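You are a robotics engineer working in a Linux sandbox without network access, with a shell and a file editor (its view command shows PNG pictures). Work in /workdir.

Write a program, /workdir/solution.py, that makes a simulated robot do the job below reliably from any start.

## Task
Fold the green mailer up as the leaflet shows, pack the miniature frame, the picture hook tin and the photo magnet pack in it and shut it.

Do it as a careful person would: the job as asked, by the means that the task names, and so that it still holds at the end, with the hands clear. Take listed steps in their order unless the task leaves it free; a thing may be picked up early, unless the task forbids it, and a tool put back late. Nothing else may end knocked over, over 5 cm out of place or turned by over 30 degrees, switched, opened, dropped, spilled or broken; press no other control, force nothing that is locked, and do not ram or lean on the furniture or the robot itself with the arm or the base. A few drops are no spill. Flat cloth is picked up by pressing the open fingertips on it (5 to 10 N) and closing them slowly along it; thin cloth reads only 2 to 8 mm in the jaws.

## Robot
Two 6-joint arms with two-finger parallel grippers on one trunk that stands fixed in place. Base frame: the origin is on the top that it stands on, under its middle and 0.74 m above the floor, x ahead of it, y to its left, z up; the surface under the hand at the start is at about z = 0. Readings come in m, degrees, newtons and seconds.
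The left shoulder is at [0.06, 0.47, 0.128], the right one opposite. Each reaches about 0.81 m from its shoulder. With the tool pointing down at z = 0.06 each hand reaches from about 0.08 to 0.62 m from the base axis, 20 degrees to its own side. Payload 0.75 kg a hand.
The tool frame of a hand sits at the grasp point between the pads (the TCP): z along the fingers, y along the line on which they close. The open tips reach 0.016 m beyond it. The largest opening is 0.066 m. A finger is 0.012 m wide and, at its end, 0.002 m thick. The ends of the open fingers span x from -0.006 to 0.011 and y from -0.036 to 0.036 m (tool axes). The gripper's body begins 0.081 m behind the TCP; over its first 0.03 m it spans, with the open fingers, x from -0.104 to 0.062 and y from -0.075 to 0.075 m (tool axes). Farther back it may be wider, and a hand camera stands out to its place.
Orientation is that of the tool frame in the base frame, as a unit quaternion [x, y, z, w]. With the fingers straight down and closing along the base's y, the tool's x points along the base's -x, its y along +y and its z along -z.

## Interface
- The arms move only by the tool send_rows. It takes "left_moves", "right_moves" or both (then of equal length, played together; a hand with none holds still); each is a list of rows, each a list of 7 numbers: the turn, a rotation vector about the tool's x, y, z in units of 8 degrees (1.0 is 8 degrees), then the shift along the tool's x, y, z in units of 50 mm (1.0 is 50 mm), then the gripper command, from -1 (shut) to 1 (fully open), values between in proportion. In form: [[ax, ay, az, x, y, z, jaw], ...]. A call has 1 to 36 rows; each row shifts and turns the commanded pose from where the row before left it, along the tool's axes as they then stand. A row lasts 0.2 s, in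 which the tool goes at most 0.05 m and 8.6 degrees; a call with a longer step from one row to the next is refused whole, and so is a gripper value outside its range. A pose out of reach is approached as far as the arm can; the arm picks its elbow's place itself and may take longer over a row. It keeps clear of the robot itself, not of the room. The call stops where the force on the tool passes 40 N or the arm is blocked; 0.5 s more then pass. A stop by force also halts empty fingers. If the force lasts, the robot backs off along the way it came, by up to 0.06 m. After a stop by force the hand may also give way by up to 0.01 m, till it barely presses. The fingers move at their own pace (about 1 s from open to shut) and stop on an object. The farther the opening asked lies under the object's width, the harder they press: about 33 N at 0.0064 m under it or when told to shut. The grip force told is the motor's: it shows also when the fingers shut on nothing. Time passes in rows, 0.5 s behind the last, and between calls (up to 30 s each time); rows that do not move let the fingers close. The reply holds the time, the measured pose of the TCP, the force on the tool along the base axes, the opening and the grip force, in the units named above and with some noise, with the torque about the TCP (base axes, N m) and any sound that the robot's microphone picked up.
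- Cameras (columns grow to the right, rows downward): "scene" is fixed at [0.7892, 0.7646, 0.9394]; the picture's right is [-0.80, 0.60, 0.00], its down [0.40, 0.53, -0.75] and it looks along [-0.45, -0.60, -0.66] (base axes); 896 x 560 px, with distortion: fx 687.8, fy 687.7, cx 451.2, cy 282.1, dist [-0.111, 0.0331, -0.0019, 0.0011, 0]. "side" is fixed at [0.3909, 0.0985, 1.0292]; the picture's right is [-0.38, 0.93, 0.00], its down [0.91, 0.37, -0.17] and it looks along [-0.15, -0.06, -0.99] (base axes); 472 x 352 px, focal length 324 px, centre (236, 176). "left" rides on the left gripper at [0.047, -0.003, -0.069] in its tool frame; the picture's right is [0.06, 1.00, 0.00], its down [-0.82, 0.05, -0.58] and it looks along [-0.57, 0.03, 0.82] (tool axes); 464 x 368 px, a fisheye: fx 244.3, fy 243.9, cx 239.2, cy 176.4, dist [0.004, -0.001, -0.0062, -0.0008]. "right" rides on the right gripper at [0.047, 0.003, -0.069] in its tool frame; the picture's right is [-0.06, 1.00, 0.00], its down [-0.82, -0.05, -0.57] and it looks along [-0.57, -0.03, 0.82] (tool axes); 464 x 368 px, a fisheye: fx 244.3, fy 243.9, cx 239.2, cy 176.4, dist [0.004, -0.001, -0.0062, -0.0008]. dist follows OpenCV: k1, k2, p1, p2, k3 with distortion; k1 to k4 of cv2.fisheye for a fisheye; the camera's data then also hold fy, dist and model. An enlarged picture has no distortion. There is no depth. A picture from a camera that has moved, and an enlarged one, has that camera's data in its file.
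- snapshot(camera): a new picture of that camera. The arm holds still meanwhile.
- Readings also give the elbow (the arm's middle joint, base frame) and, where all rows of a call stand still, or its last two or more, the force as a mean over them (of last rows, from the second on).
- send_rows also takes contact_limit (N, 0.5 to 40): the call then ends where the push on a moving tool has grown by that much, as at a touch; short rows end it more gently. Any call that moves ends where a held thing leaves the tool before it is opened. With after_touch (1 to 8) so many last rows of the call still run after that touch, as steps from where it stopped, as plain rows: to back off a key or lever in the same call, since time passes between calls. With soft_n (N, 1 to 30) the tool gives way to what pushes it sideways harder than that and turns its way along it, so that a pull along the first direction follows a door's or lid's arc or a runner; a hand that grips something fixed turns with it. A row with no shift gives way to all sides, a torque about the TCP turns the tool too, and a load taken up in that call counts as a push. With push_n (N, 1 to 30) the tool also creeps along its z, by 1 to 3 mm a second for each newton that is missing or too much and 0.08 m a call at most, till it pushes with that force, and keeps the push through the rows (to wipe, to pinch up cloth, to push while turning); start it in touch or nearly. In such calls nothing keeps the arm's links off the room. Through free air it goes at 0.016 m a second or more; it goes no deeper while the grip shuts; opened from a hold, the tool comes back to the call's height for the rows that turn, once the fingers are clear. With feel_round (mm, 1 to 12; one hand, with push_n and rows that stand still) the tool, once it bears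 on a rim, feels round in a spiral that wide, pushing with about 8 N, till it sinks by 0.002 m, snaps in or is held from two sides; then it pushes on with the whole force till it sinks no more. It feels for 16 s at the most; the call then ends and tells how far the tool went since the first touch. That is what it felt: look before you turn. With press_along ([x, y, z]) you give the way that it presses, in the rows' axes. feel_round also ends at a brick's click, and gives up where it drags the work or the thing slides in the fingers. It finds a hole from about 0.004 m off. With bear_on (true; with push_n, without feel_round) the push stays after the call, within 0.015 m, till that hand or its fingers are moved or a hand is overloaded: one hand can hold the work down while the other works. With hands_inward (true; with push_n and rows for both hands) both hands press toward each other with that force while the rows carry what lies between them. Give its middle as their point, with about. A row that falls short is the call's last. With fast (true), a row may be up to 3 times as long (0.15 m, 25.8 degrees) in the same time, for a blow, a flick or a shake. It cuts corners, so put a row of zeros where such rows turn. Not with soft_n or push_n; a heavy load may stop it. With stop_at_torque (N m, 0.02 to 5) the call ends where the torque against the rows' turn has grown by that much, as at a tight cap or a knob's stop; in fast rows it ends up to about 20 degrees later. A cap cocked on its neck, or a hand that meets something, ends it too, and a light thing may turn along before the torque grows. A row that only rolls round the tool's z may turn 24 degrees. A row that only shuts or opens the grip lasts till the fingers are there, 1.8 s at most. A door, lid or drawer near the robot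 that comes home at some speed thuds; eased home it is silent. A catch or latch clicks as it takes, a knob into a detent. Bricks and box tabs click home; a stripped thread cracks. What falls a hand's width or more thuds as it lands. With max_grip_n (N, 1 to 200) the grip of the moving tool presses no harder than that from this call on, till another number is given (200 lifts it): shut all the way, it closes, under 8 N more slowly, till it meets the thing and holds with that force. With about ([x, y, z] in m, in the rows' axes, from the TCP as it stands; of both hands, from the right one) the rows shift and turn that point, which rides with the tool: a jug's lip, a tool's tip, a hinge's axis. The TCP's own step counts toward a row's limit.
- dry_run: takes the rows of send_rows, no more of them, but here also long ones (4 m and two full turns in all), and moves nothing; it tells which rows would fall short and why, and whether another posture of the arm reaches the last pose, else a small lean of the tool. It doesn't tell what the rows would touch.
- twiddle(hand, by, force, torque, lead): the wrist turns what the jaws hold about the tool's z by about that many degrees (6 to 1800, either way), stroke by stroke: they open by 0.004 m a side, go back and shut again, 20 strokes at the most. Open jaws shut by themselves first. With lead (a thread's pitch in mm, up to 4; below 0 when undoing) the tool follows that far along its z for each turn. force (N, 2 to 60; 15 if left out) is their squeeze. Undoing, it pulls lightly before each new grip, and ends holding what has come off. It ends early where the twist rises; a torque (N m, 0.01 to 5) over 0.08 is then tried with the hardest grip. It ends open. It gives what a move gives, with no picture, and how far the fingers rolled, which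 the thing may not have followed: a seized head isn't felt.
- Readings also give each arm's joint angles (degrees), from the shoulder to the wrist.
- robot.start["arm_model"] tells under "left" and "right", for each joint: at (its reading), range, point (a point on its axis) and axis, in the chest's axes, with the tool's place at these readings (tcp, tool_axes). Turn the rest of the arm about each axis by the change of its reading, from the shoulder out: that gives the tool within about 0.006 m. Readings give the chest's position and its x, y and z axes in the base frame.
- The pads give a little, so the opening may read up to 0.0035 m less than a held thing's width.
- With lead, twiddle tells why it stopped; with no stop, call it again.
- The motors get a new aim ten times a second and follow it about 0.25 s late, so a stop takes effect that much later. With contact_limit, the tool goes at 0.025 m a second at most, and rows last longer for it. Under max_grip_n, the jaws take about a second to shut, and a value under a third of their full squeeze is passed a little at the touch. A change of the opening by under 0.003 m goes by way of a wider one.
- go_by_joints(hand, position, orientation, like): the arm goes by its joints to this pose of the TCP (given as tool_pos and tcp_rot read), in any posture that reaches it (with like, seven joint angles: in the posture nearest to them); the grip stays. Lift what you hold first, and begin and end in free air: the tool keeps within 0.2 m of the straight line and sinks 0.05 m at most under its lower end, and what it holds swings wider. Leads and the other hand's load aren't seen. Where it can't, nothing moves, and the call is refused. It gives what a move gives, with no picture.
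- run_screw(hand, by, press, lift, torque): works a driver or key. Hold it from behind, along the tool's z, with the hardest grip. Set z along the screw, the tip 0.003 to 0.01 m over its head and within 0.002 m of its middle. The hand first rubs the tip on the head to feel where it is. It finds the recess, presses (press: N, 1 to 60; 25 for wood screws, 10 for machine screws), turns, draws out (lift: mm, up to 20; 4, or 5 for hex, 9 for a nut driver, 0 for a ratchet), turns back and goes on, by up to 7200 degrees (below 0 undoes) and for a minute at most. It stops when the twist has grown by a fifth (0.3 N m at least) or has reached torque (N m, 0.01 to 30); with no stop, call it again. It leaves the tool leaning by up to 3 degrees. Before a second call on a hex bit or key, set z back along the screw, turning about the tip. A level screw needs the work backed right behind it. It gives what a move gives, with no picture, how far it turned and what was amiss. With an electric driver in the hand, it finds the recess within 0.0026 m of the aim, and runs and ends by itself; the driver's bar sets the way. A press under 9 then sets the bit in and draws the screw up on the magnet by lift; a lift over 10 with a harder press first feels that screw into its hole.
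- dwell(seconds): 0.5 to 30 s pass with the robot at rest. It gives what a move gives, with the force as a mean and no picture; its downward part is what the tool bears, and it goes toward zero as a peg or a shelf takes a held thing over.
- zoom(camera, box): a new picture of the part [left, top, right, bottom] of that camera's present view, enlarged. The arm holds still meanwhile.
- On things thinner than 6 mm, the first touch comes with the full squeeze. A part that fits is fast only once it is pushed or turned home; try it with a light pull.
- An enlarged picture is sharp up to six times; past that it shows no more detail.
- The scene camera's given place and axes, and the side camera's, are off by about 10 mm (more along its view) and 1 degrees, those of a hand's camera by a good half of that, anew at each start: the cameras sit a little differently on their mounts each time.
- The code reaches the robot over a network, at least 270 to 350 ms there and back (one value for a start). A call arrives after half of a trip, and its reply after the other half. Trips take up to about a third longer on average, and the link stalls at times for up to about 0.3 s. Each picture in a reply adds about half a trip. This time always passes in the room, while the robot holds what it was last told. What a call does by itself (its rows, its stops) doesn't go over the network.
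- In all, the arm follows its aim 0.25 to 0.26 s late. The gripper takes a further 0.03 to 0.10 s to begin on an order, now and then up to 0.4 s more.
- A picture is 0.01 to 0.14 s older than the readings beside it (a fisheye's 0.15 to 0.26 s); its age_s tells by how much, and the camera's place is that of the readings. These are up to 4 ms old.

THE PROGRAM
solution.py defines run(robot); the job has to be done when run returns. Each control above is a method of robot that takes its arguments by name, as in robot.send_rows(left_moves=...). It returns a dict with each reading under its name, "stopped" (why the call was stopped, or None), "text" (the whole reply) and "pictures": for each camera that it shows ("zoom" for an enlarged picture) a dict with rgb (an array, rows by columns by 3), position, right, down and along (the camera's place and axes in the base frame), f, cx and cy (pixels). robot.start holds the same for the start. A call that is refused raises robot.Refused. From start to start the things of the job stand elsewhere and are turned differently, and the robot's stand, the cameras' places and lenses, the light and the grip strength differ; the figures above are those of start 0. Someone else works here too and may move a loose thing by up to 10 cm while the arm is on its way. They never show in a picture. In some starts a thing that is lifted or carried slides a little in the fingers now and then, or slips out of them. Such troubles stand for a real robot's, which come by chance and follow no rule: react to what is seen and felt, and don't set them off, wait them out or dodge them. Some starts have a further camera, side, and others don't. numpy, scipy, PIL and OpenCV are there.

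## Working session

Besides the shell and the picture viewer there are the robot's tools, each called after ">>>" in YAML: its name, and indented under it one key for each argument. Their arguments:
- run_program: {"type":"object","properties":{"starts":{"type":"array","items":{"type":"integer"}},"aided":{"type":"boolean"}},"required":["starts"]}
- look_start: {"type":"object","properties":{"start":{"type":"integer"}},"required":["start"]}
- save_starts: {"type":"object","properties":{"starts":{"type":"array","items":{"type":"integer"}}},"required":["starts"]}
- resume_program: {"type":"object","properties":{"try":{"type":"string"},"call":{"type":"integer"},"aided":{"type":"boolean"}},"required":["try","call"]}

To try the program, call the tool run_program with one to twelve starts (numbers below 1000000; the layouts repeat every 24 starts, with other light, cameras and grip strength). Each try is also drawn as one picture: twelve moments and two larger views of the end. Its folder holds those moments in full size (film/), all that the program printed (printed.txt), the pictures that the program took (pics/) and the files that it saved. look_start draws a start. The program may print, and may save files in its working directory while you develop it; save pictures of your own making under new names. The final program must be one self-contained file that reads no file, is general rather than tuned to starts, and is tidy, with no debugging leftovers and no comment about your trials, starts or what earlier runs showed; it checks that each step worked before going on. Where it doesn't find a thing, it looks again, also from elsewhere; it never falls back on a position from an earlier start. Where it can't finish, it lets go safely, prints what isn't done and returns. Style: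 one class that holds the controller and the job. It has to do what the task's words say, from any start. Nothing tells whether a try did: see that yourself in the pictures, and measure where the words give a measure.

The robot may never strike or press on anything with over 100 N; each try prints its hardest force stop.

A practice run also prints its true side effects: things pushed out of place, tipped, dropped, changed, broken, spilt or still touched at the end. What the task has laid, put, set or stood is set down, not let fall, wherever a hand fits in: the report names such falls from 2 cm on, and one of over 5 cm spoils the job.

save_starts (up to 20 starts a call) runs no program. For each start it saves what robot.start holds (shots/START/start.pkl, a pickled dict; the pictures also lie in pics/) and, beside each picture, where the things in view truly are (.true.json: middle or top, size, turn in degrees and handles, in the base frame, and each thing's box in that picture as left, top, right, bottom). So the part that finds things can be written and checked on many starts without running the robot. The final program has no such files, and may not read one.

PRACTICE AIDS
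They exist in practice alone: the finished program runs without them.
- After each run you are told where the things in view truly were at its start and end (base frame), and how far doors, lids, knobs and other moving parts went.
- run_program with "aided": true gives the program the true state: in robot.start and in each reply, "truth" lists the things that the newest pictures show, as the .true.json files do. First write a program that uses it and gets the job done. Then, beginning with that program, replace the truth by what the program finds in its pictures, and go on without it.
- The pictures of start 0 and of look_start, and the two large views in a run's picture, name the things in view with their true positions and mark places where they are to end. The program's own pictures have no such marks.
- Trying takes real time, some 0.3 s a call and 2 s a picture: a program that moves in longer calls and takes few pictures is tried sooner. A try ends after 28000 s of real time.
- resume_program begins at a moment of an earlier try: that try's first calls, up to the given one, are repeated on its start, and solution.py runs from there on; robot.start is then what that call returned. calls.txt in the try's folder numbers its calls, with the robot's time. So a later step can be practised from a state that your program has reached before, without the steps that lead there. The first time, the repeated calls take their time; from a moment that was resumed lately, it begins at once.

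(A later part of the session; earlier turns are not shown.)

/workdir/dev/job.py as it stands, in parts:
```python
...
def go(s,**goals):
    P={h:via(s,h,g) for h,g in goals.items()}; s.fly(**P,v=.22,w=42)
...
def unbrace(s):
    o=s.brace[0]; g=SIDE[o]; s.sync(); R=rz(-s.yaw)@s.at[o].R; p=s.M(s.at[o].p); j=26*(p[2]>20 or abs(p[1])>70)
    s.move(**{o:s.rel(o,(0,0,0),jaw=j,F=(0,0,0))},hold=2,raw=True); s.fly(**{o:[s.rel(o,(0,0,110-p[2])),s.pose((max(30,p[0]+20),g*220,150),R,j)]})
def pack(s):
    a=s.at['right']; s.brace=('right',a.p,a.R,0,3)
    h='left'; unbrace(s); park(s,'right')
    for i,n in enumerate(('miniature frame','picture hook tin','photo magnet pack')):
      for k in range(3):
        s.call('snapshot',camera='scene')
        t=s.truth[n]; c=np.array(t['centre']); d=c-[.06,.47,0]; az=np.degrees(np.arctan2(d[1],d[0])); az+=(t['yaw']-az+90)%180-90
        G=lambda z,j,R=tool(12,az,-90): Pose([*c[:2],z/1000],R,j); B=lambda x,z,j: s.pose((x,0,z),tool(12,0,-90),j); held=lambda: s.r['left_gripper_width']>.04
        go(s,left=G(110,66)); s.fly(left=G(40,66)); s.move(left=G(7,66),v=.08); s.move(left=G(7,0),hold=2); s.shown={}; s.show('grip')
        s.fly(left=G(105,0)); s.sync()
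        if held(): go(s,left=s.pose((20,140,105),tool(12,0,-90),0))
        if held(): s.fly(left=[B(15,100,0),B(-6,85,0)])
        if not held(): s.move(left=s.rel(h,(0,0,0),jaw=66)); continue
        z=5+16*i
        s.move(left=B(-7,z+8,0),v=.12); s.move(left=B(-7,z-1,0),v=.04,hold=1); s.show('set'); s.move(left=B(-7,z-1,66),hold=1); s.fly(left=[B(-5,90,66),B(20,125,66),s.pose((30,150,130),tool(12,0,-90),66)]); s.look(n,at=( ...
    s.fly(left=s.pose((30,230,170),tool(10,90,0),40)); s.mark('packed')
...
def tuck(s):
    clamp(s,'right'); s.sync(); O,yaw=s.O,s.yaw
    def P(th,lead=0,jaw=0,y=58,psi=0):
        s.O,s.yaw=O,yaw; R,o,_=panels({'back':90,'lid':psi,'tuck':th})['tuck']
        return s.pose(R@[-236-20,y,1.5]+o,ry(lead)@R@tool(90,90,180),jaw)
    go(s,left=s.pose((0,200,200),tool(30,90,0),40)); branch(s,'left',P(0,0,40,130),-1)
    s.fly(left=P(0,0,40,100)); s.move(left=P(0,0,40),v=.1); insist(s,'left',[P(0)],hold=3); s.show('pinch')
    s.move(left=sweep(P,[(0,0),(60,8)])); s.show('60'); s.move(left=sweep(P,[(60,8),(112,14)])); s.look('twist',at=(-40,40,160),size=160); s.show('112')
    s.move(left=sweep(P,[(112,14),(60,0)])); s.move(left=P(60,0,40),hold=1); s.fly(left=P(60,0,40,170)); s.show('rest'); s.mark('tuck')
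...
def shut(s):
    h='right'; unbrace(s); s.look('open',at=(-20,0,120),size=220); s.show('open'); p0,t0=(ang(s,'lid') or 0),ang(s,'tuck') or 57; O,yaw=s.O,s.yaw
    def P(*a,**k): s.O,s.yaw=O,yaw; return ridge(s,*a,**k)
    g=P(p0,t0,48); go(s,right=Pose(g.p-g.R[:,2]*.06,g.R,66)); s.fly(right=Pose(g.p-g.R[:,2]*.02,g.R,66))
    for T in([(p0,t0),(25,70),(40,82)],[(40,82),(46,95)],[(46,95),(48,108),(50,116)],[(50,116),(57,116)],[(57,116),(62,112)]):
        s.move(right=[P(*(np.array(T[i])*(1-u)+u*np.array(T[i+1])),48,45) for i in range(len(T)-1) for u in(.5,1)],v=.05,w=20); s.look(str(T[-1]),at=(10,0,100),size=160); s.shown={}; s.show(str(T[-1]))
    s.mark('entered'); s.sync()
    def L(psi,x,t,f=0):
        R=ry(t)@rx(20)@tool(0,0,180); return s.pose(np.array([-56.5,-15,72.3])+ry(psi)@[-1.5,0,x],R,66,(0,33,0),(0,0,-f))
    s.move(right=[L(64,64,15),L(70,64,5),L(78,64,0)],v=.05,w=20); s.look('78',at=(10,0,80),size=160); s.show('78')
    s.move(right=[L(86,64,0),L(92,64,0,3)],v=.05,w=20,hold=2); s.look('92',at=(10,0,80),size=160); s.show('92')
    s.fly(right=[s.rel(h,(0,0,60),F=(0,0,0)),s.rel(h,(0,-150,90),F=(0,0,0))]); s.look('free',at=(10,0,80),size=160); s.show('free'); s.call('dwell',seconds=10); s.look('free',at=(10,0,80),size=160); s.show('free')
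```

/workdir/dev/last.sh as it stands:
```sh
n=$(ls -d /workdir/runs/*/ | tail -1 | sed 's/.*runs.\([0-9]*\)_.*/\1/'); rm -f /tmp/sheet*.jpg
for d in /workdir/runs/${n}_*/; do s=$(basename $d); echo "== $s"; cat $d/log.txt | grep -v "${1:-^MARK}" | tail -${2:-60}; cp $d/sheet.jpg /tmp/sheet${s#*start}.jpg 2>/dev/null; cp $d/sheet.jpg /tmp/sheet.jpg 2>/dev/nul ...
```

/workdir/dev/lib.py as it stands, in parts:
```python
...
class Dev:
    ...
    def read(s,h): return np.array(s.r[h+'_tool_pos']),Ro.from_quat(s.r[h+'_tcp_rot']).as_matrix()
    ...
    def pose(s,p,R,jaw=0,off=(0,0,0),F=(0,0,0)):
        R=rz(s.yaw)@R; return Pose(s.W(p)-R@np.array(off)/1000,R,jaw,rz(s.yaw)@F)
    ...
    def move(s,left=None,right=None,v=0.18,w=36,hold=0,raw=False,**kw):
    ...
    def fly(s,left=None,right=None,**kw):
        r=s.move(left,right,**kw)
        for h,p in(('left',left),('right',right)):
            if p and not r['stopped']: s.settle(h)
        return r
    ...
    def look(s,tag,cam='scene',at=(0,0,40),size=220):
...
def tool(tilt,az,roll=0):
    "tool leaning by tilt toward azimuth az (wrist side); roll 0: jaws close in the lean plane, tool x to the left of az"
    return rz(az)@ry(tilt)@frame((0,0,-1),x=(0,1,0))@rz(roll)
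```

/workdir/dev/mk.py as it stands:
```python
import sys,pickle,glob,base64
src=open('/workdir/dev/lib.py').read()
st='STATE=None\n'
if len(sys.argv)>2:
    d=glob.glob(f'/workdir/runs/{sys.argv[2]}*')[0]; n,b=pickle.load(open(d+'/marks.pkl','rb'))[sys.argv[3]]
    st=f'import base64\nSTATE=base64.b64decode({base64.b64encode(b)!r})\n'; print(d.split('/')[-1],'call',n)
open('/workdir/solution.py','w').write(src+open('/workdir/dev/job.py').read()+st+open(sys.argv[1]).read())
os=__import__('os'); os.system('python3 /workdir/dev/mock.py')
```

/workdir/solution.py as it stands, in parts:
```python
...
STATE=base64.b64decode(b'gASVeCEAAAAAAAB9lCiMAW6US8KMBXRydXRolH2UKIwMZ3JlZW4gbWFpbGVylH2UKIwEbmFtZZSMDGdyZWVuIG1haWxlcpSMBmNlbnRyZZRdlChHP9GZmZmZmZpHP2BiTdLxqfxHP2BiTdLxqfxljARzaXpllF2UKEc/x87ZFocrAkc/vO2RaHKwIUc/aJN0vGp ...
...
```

```bash
cd /workdir; bash dev/last.sh '^branch' 70 | sed -E 's/ (bear|fear|inner|outer|top)[+-]=-?[0-9]+//g'
```

```text
== 067_start2
  STOP stopped in row 3 (left hand): the force on the tool passed its limit at 49 N (the readings are from after the stop); the commanded pose is now the mea
[204] grip: L [27,466,13] e[2,1,6] F[-5,0,25] w53 | R [26,-269,199] e[0,0,0] F[1,2,0] w65 | box [276,2,2] -1  | back=91 front=90
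[209] set: L [-4,0,14] e[3,0,10] F[1,1,17] w53 | box [276,2,2] -1  | back=91 front=90
{'name': 'miniature frame', 'centre': [0.269, 0.004, 0.011], 'size': [0.072, 0.054, 0.016], 'yaw': 179.0, 'tilt': 0, 'foot_top_z': [0.003, 0.019]}
[217] grip: L [33,381,7] e[1,3,0] F[0,2,16] w51 | R [25,-272,199] e[0,0,0] F[1,0,1] w65 | box [275,4,2] -1  |
[222] set: L [-5,2,24] e[2,2,4] F[-1,3,9] w51 | box [275,4,2] -1  | back=91 front=90
{'name': 'picture hook tin', 'centre': [0.268, 0.002, 0.027], 'size': [0.052, 0.052, 0.016], 'yaw': 179.0, 'tilt': 0, 'foot_top_z': [0.019, 0.035]}
[230] grip: L [35,295,8] e[1,1,1] F[-1,1,11] w49 | R [25,-272,199] e[0,0,0] F[0,0,0] w65 | box [275,4,2] -1  |
[235] set: L [-6,1,40] e[1,1,4] F[3,-3,10] w49 | box [275,4,2] -1  | back=91 front=90
{'name': 'photo magnet pack', 'centre': [0.268, 0.001, 0.043], 'size': [0.074, 0.05, 0.016], 'yaw': 177.0, 'tilt': 0, 'foot_top_z': [0.035, 0.051]}
MARK packed 239
[244] clamp: L [26,229,169] e[-3,-1,-1] F[4,-4,0] w40 | R [56,-45,38] e[-2,-1,0] F[-1,-2,9] w2 | box [274,4,2] -1  | back=91 front=90
[249] pinch: L [-52,59,199] e[2,0,-2] F[-2,6,1] w2 | box [272,3,2] -1  | back=91 front=90 lid=3 tuck=-4
[250] 60: L [-33,59,191] e[3,-1,0] F[-4,2,2] w2 | box [272,3,2] 0  | back=91 front=90 lid=5 wing+=-4 tuck=58
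[252] 112: L [-15,60,178] e[4,-2,4] F[4,-5,5] w3 | R [58,-45,38] e[-9,5,0] F[-1,2,10] w2 | box [261,3,3] 4 1 | back=91 front=90 lid=12 wing+=-20 tuck=99
[255] rest: L [-16,170,191] e[2,-2,0] F[5,-4,-4] w40 | box [263,4,2] 2  | back=91 front=90 lid=1 wing+=-8
MARK tuck 255
[258] unbent: L [-24,116,131] e[-4,-4,1] F[-7,4,2] w44 | R [57,-45,38] e[-4,1,0] F[0,1,10] w2 | box [272,7,2] -3 1 | front=90 wing+=13
[261] swept wing+: L [-53,53,131] e[3,1,1] F[-3,6,2] w66 | box [273,7,2] -3  | front=90 lid=-2 wing+=132 tuck=48
[262] squeezed: L [-54,52,130] e[-1,-1,0] F[-6,7,3] w7 | box [272,6,2] -3  | front=90 wing+=172 tuck=48
[264] rest: L [-44,189,131] e[0,-3,1] F[6,-3,-4] w66 | box [272,6,2] -3  | back=91 front=90 lid=-1 wing+=91
MARK wing+ 265
[272] clamp: L [58,45,38] e[-2,0,0] F[2,-4,12] w2 | R [74,-223,152] e[-5,-2,2] F[5,5,1] w26 | box [270,6,2] -2  | back=91 front=90 lid=-1 wing+=91
[276] unbent: R [-13,-119,128] e[-5,4,-2] F[-8,-2,2] w44 | box [272,5,2] 0  | front=90 wing-=21
[279] swept wing-: R [-55,-54,130] e[1,-1,0] F[-2,-6,2] w66 | box [271,6,2] -1  | front=90 wing-=134 lid=-2 tuck=43
[280] squeezed: R [-56,-52,129] e[-1,0,-1] F[-2,-4,-1] w6 | box [271,6,2] -1  | front=90 wing-=172 tuck=43
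[282] rest: R [-48,-191,129] e[-3,1,-1] F[5,4,-5] w66 | box [271,6,2] -1  | back=90 front=90 wing-=91 wing+=91
MARK wing- 283
[286] open: L [76,220,151] e[-3,0,1] F[7,-5,1] w26 | R [28,-232,165] e[0,0,1] F[-3,-3,-1] w66 | box [271,6,2] -1  | wing-=91 wing+=91
[290] (40, 82): L [75,221,151] e[-5,2,1] F[1,-1,-2] w26 | R [22,-14,137] e[-2,2,6] F[-5,-7,0] w66 | box [270,7,2] -1  | back=91 front=90 wing-=91 lid=36 wing+=91 tuck=85
[292] (46, 95): L [75,221,151] e[-5,2,1] F[2,-1,-1] w26 | R [24,-15,122] e[2,1,7] F[-4,-6,0] w65 | box [270,7,2] -1  | back=91 front=90 wing-=91 lid=43 wing+=91 tuck=93
[294] (50, 116): L [81,223,152] e[-5,2,2] F[2,-2,-1] w26 | R [31,-15,112] e[4,0,7] F[-4,-7,0] w52 | box [260,7,2] -2  | back=91 front=90 wing-=91 lid=53 wing+=91 tuck=99
[296] (57, 116): L [81,223,152] e[-5,2,2] F[3,-2,-1] w26 | R [36,-15,103] e[6,0,7] F[-6,-8,1] w52 | box [260,7,2] -2  | back=91 front=90 wing-=91 lid=59 wing+=91 tuck=97
[298] (62, 112): L [86,222,152] e[-5,2,2] F[1,-1,-1] w26 | R [45,-16,96] e[6,0,7] F[-6,-8,0] w60 | box [255,8,2] -2  | back=91 front=90 wing-=91 lid=64 wing+=91 tuck=87
MARK entered 298
[300] 78: R [43,-14,95] e[2,0,8] F[6,9,3] w66 | box [253,8,2] -3  | back=91 front=90 wing-=91 lid=73 wing+=91 tuck=56
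[302] 92: R [45,-16,79] e[4,-1,8] F[0,-3,13] w66 | box [252,8,2] -3  | back=91 front=90 wing-=91 lid=86 wing+=91 tuck=44
[304] free: R [41,-161,165] e[-2,2,3] F[5,5,1] w66 | box [252,7,2] -3  | wing-=91 lid=49 wing+=91 tuck=47
[306] free: R [39,-163,164] e[-4,0,3] F[4,3,-1] w66 | box [252,7,2] -3  | wing-=91 lid=49 wing+=91 tuck=47
```

View /tmp/sheet.jpg

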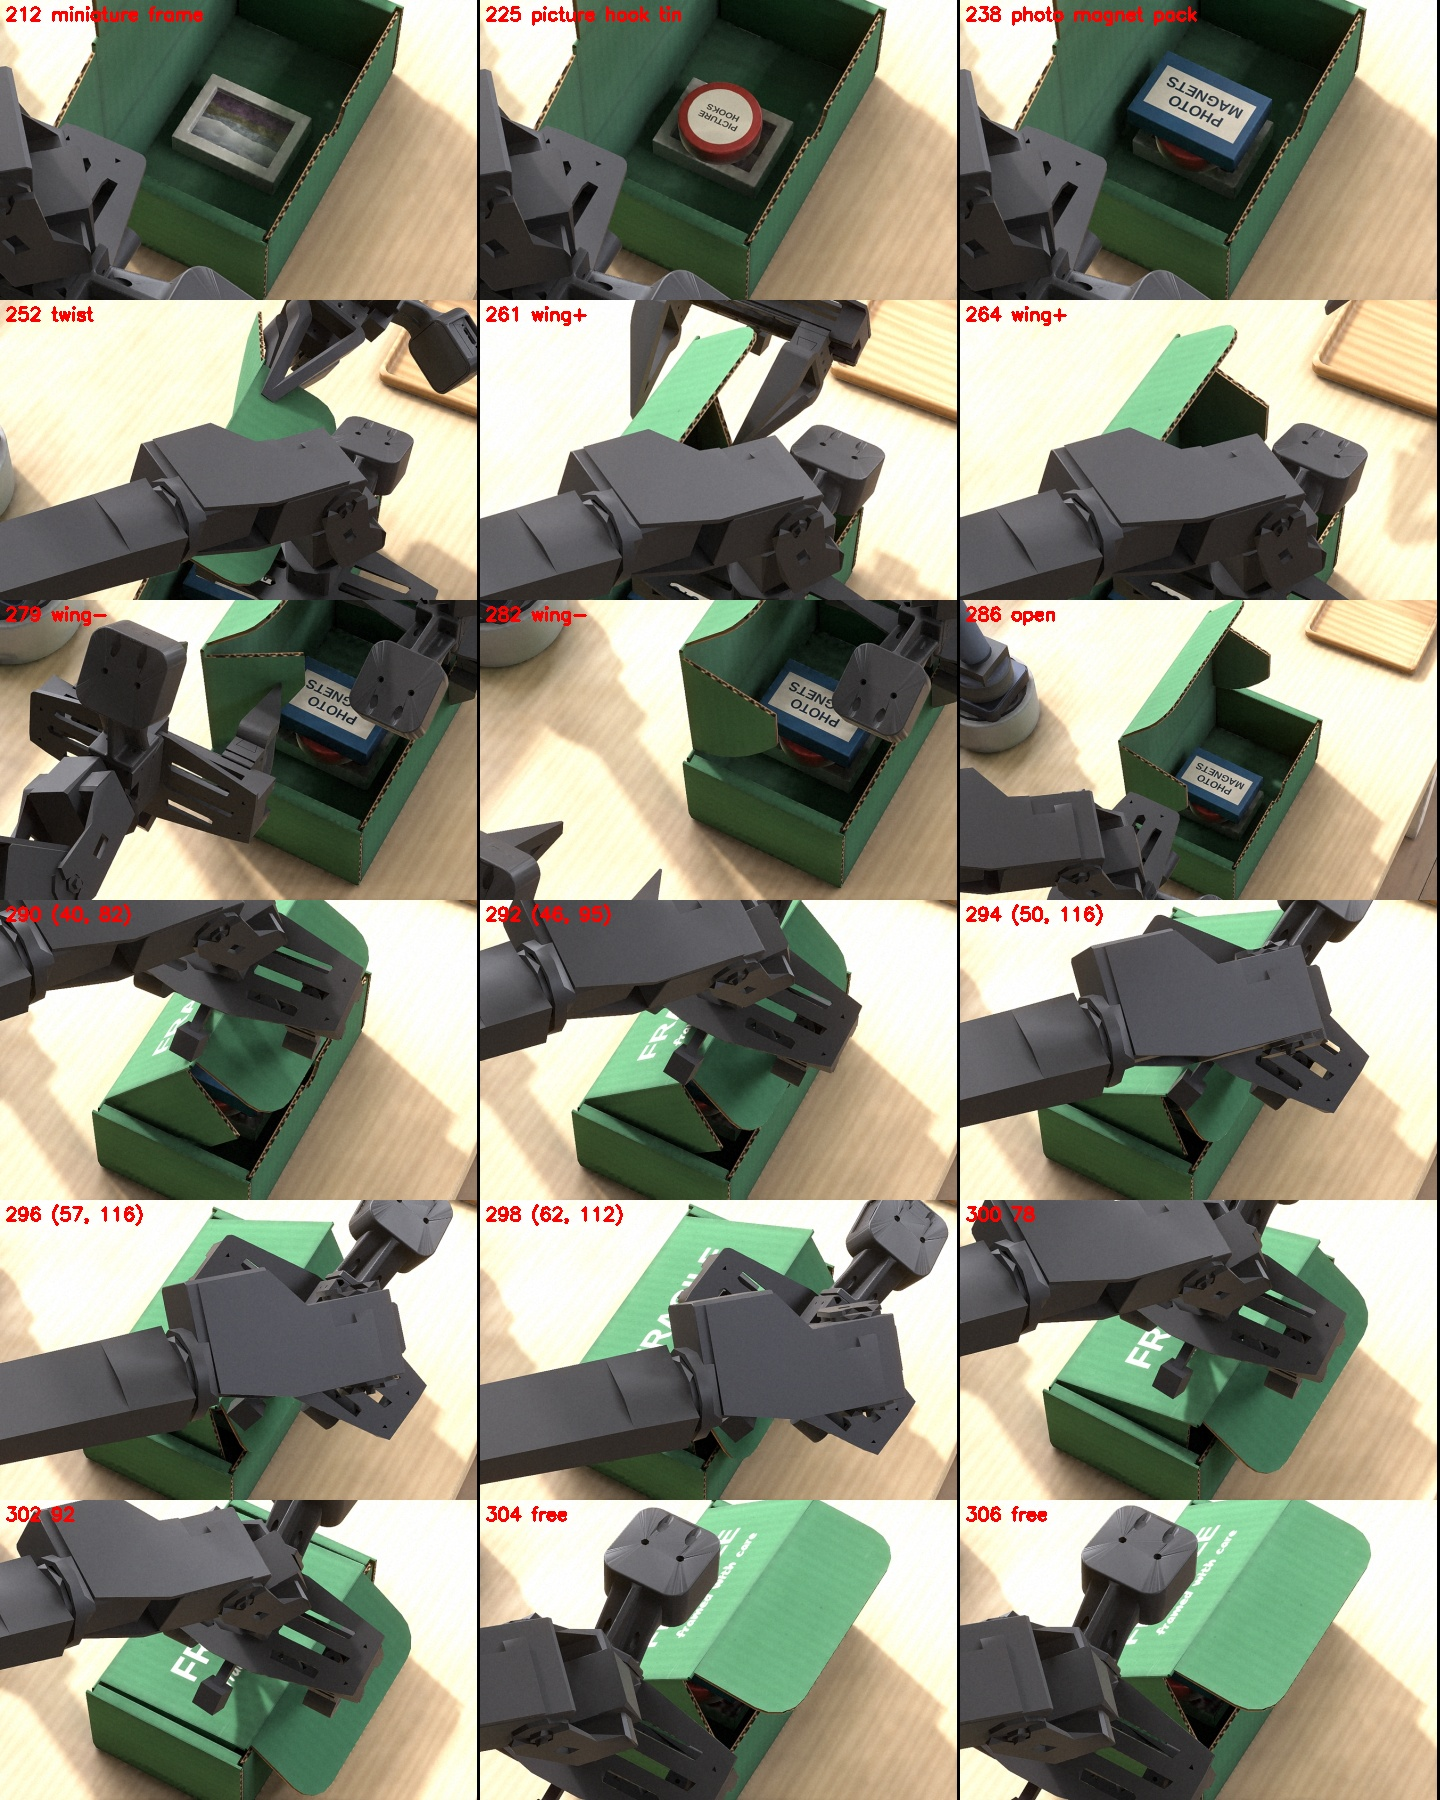

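```bash
cd /workdir
python3 - <<'E'
s=open('dev/job.py').read()
s=s.replace("G(7,66),v=.08); s.move(left=G(7,0)","G(10,66),v=.08); s.move(left=G(10,0)").replace("z=5+16*i","z=8+16*i").replace("(112,14)","(114,22)")
s=s.replace("h='right'; unbrace(s); s.look('open'","h='right'; unbrace(s); Rb=tool(55,135,0); go(s,left=s.pose((-100,150,110),Rb,0)); s.fly(left=[s.pose((-90,10,62),Rb,0),s.pose((-72,-5,58),Rb,0)]); s.move(left=s.pose((-58,-10,58),Rb,0),v=.04); s.look('open'")
open('dev/job.py','w').write(s)
E
cat > dev/e16.py <<'E'
def run(robot):
    s=Dev(robot,STATE); shut(s)
E
python3 dev/mk.py dev/e16.py 067_start2 wing- | tail -62
```

```text
mock ok 17 calls 39 s
067_start2 call 283
```

>>> resume_program:
  try: "067_start2"
  call: 283
  aided: true

```text
start 2: the program ran to its end; ended at 586 s after 26 calls; force stops 1, the hardest at 49 N; side effects: gift mailer back is still touched; picture: runs/068_start2/film.png
truly, at the start (base frame, m): green mailer middle [0.241, -0.077, 0.002], turned 94.0 degrees; miniature frame middle [0.311, 0.467, 0.013], turned -179.0 degrees; green mailer inside top [0.237, -0.077, 0.003], turned 94.0 degrees; picture hook tin middle [0.312, 0.382, 0.013], turned -179.0 degrees; photo magnet pack middle [0.313, 0.297, 0.013], turned -179.0 degrees; green mailer left inner wall middle [0.257, -0.282, 0.002], turned to 0.0 degrees (shut 90.0, open 0.0); gift tray middle [0.312, 0.382, 0.006], turned -179.0 degrees; green mailer left wall top middle [0.254, -0.244, 0.002], turned to 0.0 degrees (shut 90.0, open 0.0); green mailer left front ear middle [0.34, -0.185, 0.002], turned to -0.0 degrees (shut 90.0, open 0.0); green mailer left outer wall middle [0.251, -0.206, 0.002], turned to -0.0 degrees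 (shut 90.0, open 0.0); green mailer left back ear middle [0.159, -0.199, 0.002], turned to 0.0 degrees (shut 90.0, open 0.0)
truly, at the end (base frame, m): green mailer middle [0.271, 0.007, 0.002], turned 89.0 degrees; miniature frame middle [0.266, 0.006, 0.011], turned 179.0 degrees; green mailer inside top [0.267, 0.007, 0.003], turned 89.0 degrees; picture hook tin middle [0.265, 0.0, 0.026], turned -180.0 degrees; photo magnet pack middle [0.265, 0.009, 0.041], turned 177.0 degrees; green mailer back wall middle [0.215, 0.008, 0.037], turned to 91.1 degrees (shut 90.0, open 0.0); green mailer lid middle [0.27, 0.007, 0.07], turned to 91.3 degrees (shut 90.0, open 0.0); green mailer left lid wing middle [0.268, -0.075, 0.044], turned to 90.9 degrees (shut 90.0, open 0.0); green mailer left wall top middle [0.269, -0.083, 0.073], turned to 81.7 degrees (shut 90.0, open 0.0); green mailer left inner wall middle [0.269, -0.08, 0.039], turned to 97.6 degrees (shut 90.0, open 0.0); green mailer left outer wall middle [0.269, -0.087, 0.037], turned to 89.7 degrees (shut 90.0, open 0.0); green mailer right lid wing middle [0.27, 0.089, 0.044], turned to 90.6 degrees (shut 90.0, open 0.0); green mailer right wall top middle [0.272, 0.097, 0.073], turned to 82.6 degrees (shut 90.0, open 0.0); green mailer right inner wall middle [0.272, 0.093, 0.038], turned to 96.8 degrees (shut 90.0, open 0.0); green mailer tuck flap middle [0.324, 0.006, 0.036], turned to 88.3 degrees (shut 90.0, open 0.0); green mailer right outer wall middle [0.272, 0.1, 0.037], turned to 89.7 degrees (shut 90.0, open 0.0)
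truly, parts that move: green mailer left inner wall turns from 90 (shut) to 0 (open) degrees: 0 at the start, 0 to 98.6 on the way, 97.6 at the end; green mailer left wall top turns from 90 (shut) to 0 (open) degrees: 0 at the start, 0 to 81.8 on the way, 81.7 at the end; green mailer left front ear turns from 90 (shut) to 0 (open) degrees: -0 at the start, -0 to 89.8 on the way, 89.5 at the end; green mailer left outer wall turns from 90 (shut) to 0 (open) degrees: -0 at the start, -0 to 90.3 on the way, 89.7 at the end; green mailer left back ear turns from 90 (shut) to 0 (open) degrees: 0 at the start, 0 to 89.8 on the way, 89.5 at the end; green mailer right outer wall turns from 90 (shut) to 0 (open) degrees: 90.2 at the start, 89.7 to 90.2 on the way, 89.7 at the end; green mailer right inner wall turns from 90 (shut) to 0 (open) degrees: 98 at the start, 96.8 to 98 on the way, 96.8 at the end; green mailer right front ear turns from 90 (shut) to 0 (open) degrees: 89.8 at the start, 89.5 to 89.8 on the way, 89.5 at the end
```

```bash
cd /workdir; bash dev/last.sh '^branch' 70 | sed -E 's/ (bear|fear|inner|outer|top)[+-]=-?[0-9]+//g'
```

```text
== 068_start2
[289] open: L [-60,-11,59] e[-1,-1,1] F[-2,6,3] w0 | R [31,-232,165] e[2,0,1] F[-2,-1,-1] w66 | box [271,6,2] -1  | back=90 wing-=91 lid=-1 wing+=91
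[293] (40, 82): L [-60,-13,60] e[-1,-2,2] F[-1,4,1] w0 | R [24,-14,136] e[2,2,5] F[-5,-7,0] w66 | box [271,7,2] -1  | back=91 front=90 wing-=91 lid=38 wing+=91 tuck=81
[295] (46, 95): L [-60,-13,59] e[-1,-2,1] F[-1,2,2] w0 | R [26,-14,120] e[5,2,5] F[-2,-3,1] w65 | box [271,7,2] -1  | back=91 front=90 wing-=91 lid=45 wing+=91 tuck=91
[297] (50, 116): L [-59,-13,59] e[-1,-2,1] F[-1,2,2] w0 | R [26,-15,111] e[10,1,6] F[-1,-3,3] w53 | box [270,7,2] -1  | back=91 front=90 wing-=91 lid=50 wing+=91 tuck=105
[299] (57, 116): L [-59,-14,59] e[-1,-3,1] F[-2,2,2] w0 | R [28,-14,102] e[8,2,6] F[-4,-6,1] w49 | box [270,7,2] -1  | back=91 front=90 wing-=91 lid=56 wing+=91 tuck=110
[301] (62, 112): L [-59,-15,59] e[-1,-3,1] F[0,2,2] w0 | R [30,-15,96] e[6,2,6] F[-6,-8,0] w53 | box [270,8,2] -1  | back=91 front=90 wing-=91 lid=60 wing+=91 tuck=109
MARK entered 301
[303] 78: R [36,-10,95] e[-2,5,8] F[5,10,3] w66 | box [271,8,2] -1  | back=91 front=90 wing-=91 lid=71 wing+=91 tuck=104
[305] 92: R [40,-13,73] e[-1,2,2] F[1,3,10] w66 | box [271,8,2] -1  | back=91 front=89 wing-=91 lid=91 tuck=88
[307] free: R [41,-161,163] e[0,3,1] F[6,6,0] w66 | box [271,7,2] -1  | back=91 wing-=91 lid=91 wing+=91 tuck=88
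[309] free: R [39,-162,163] e[-2,2,1] F[3,4,0] w66 | box [271,7,2] -1  | back=91 wing-=91 lid=91 wing+=91 tuck=88
```

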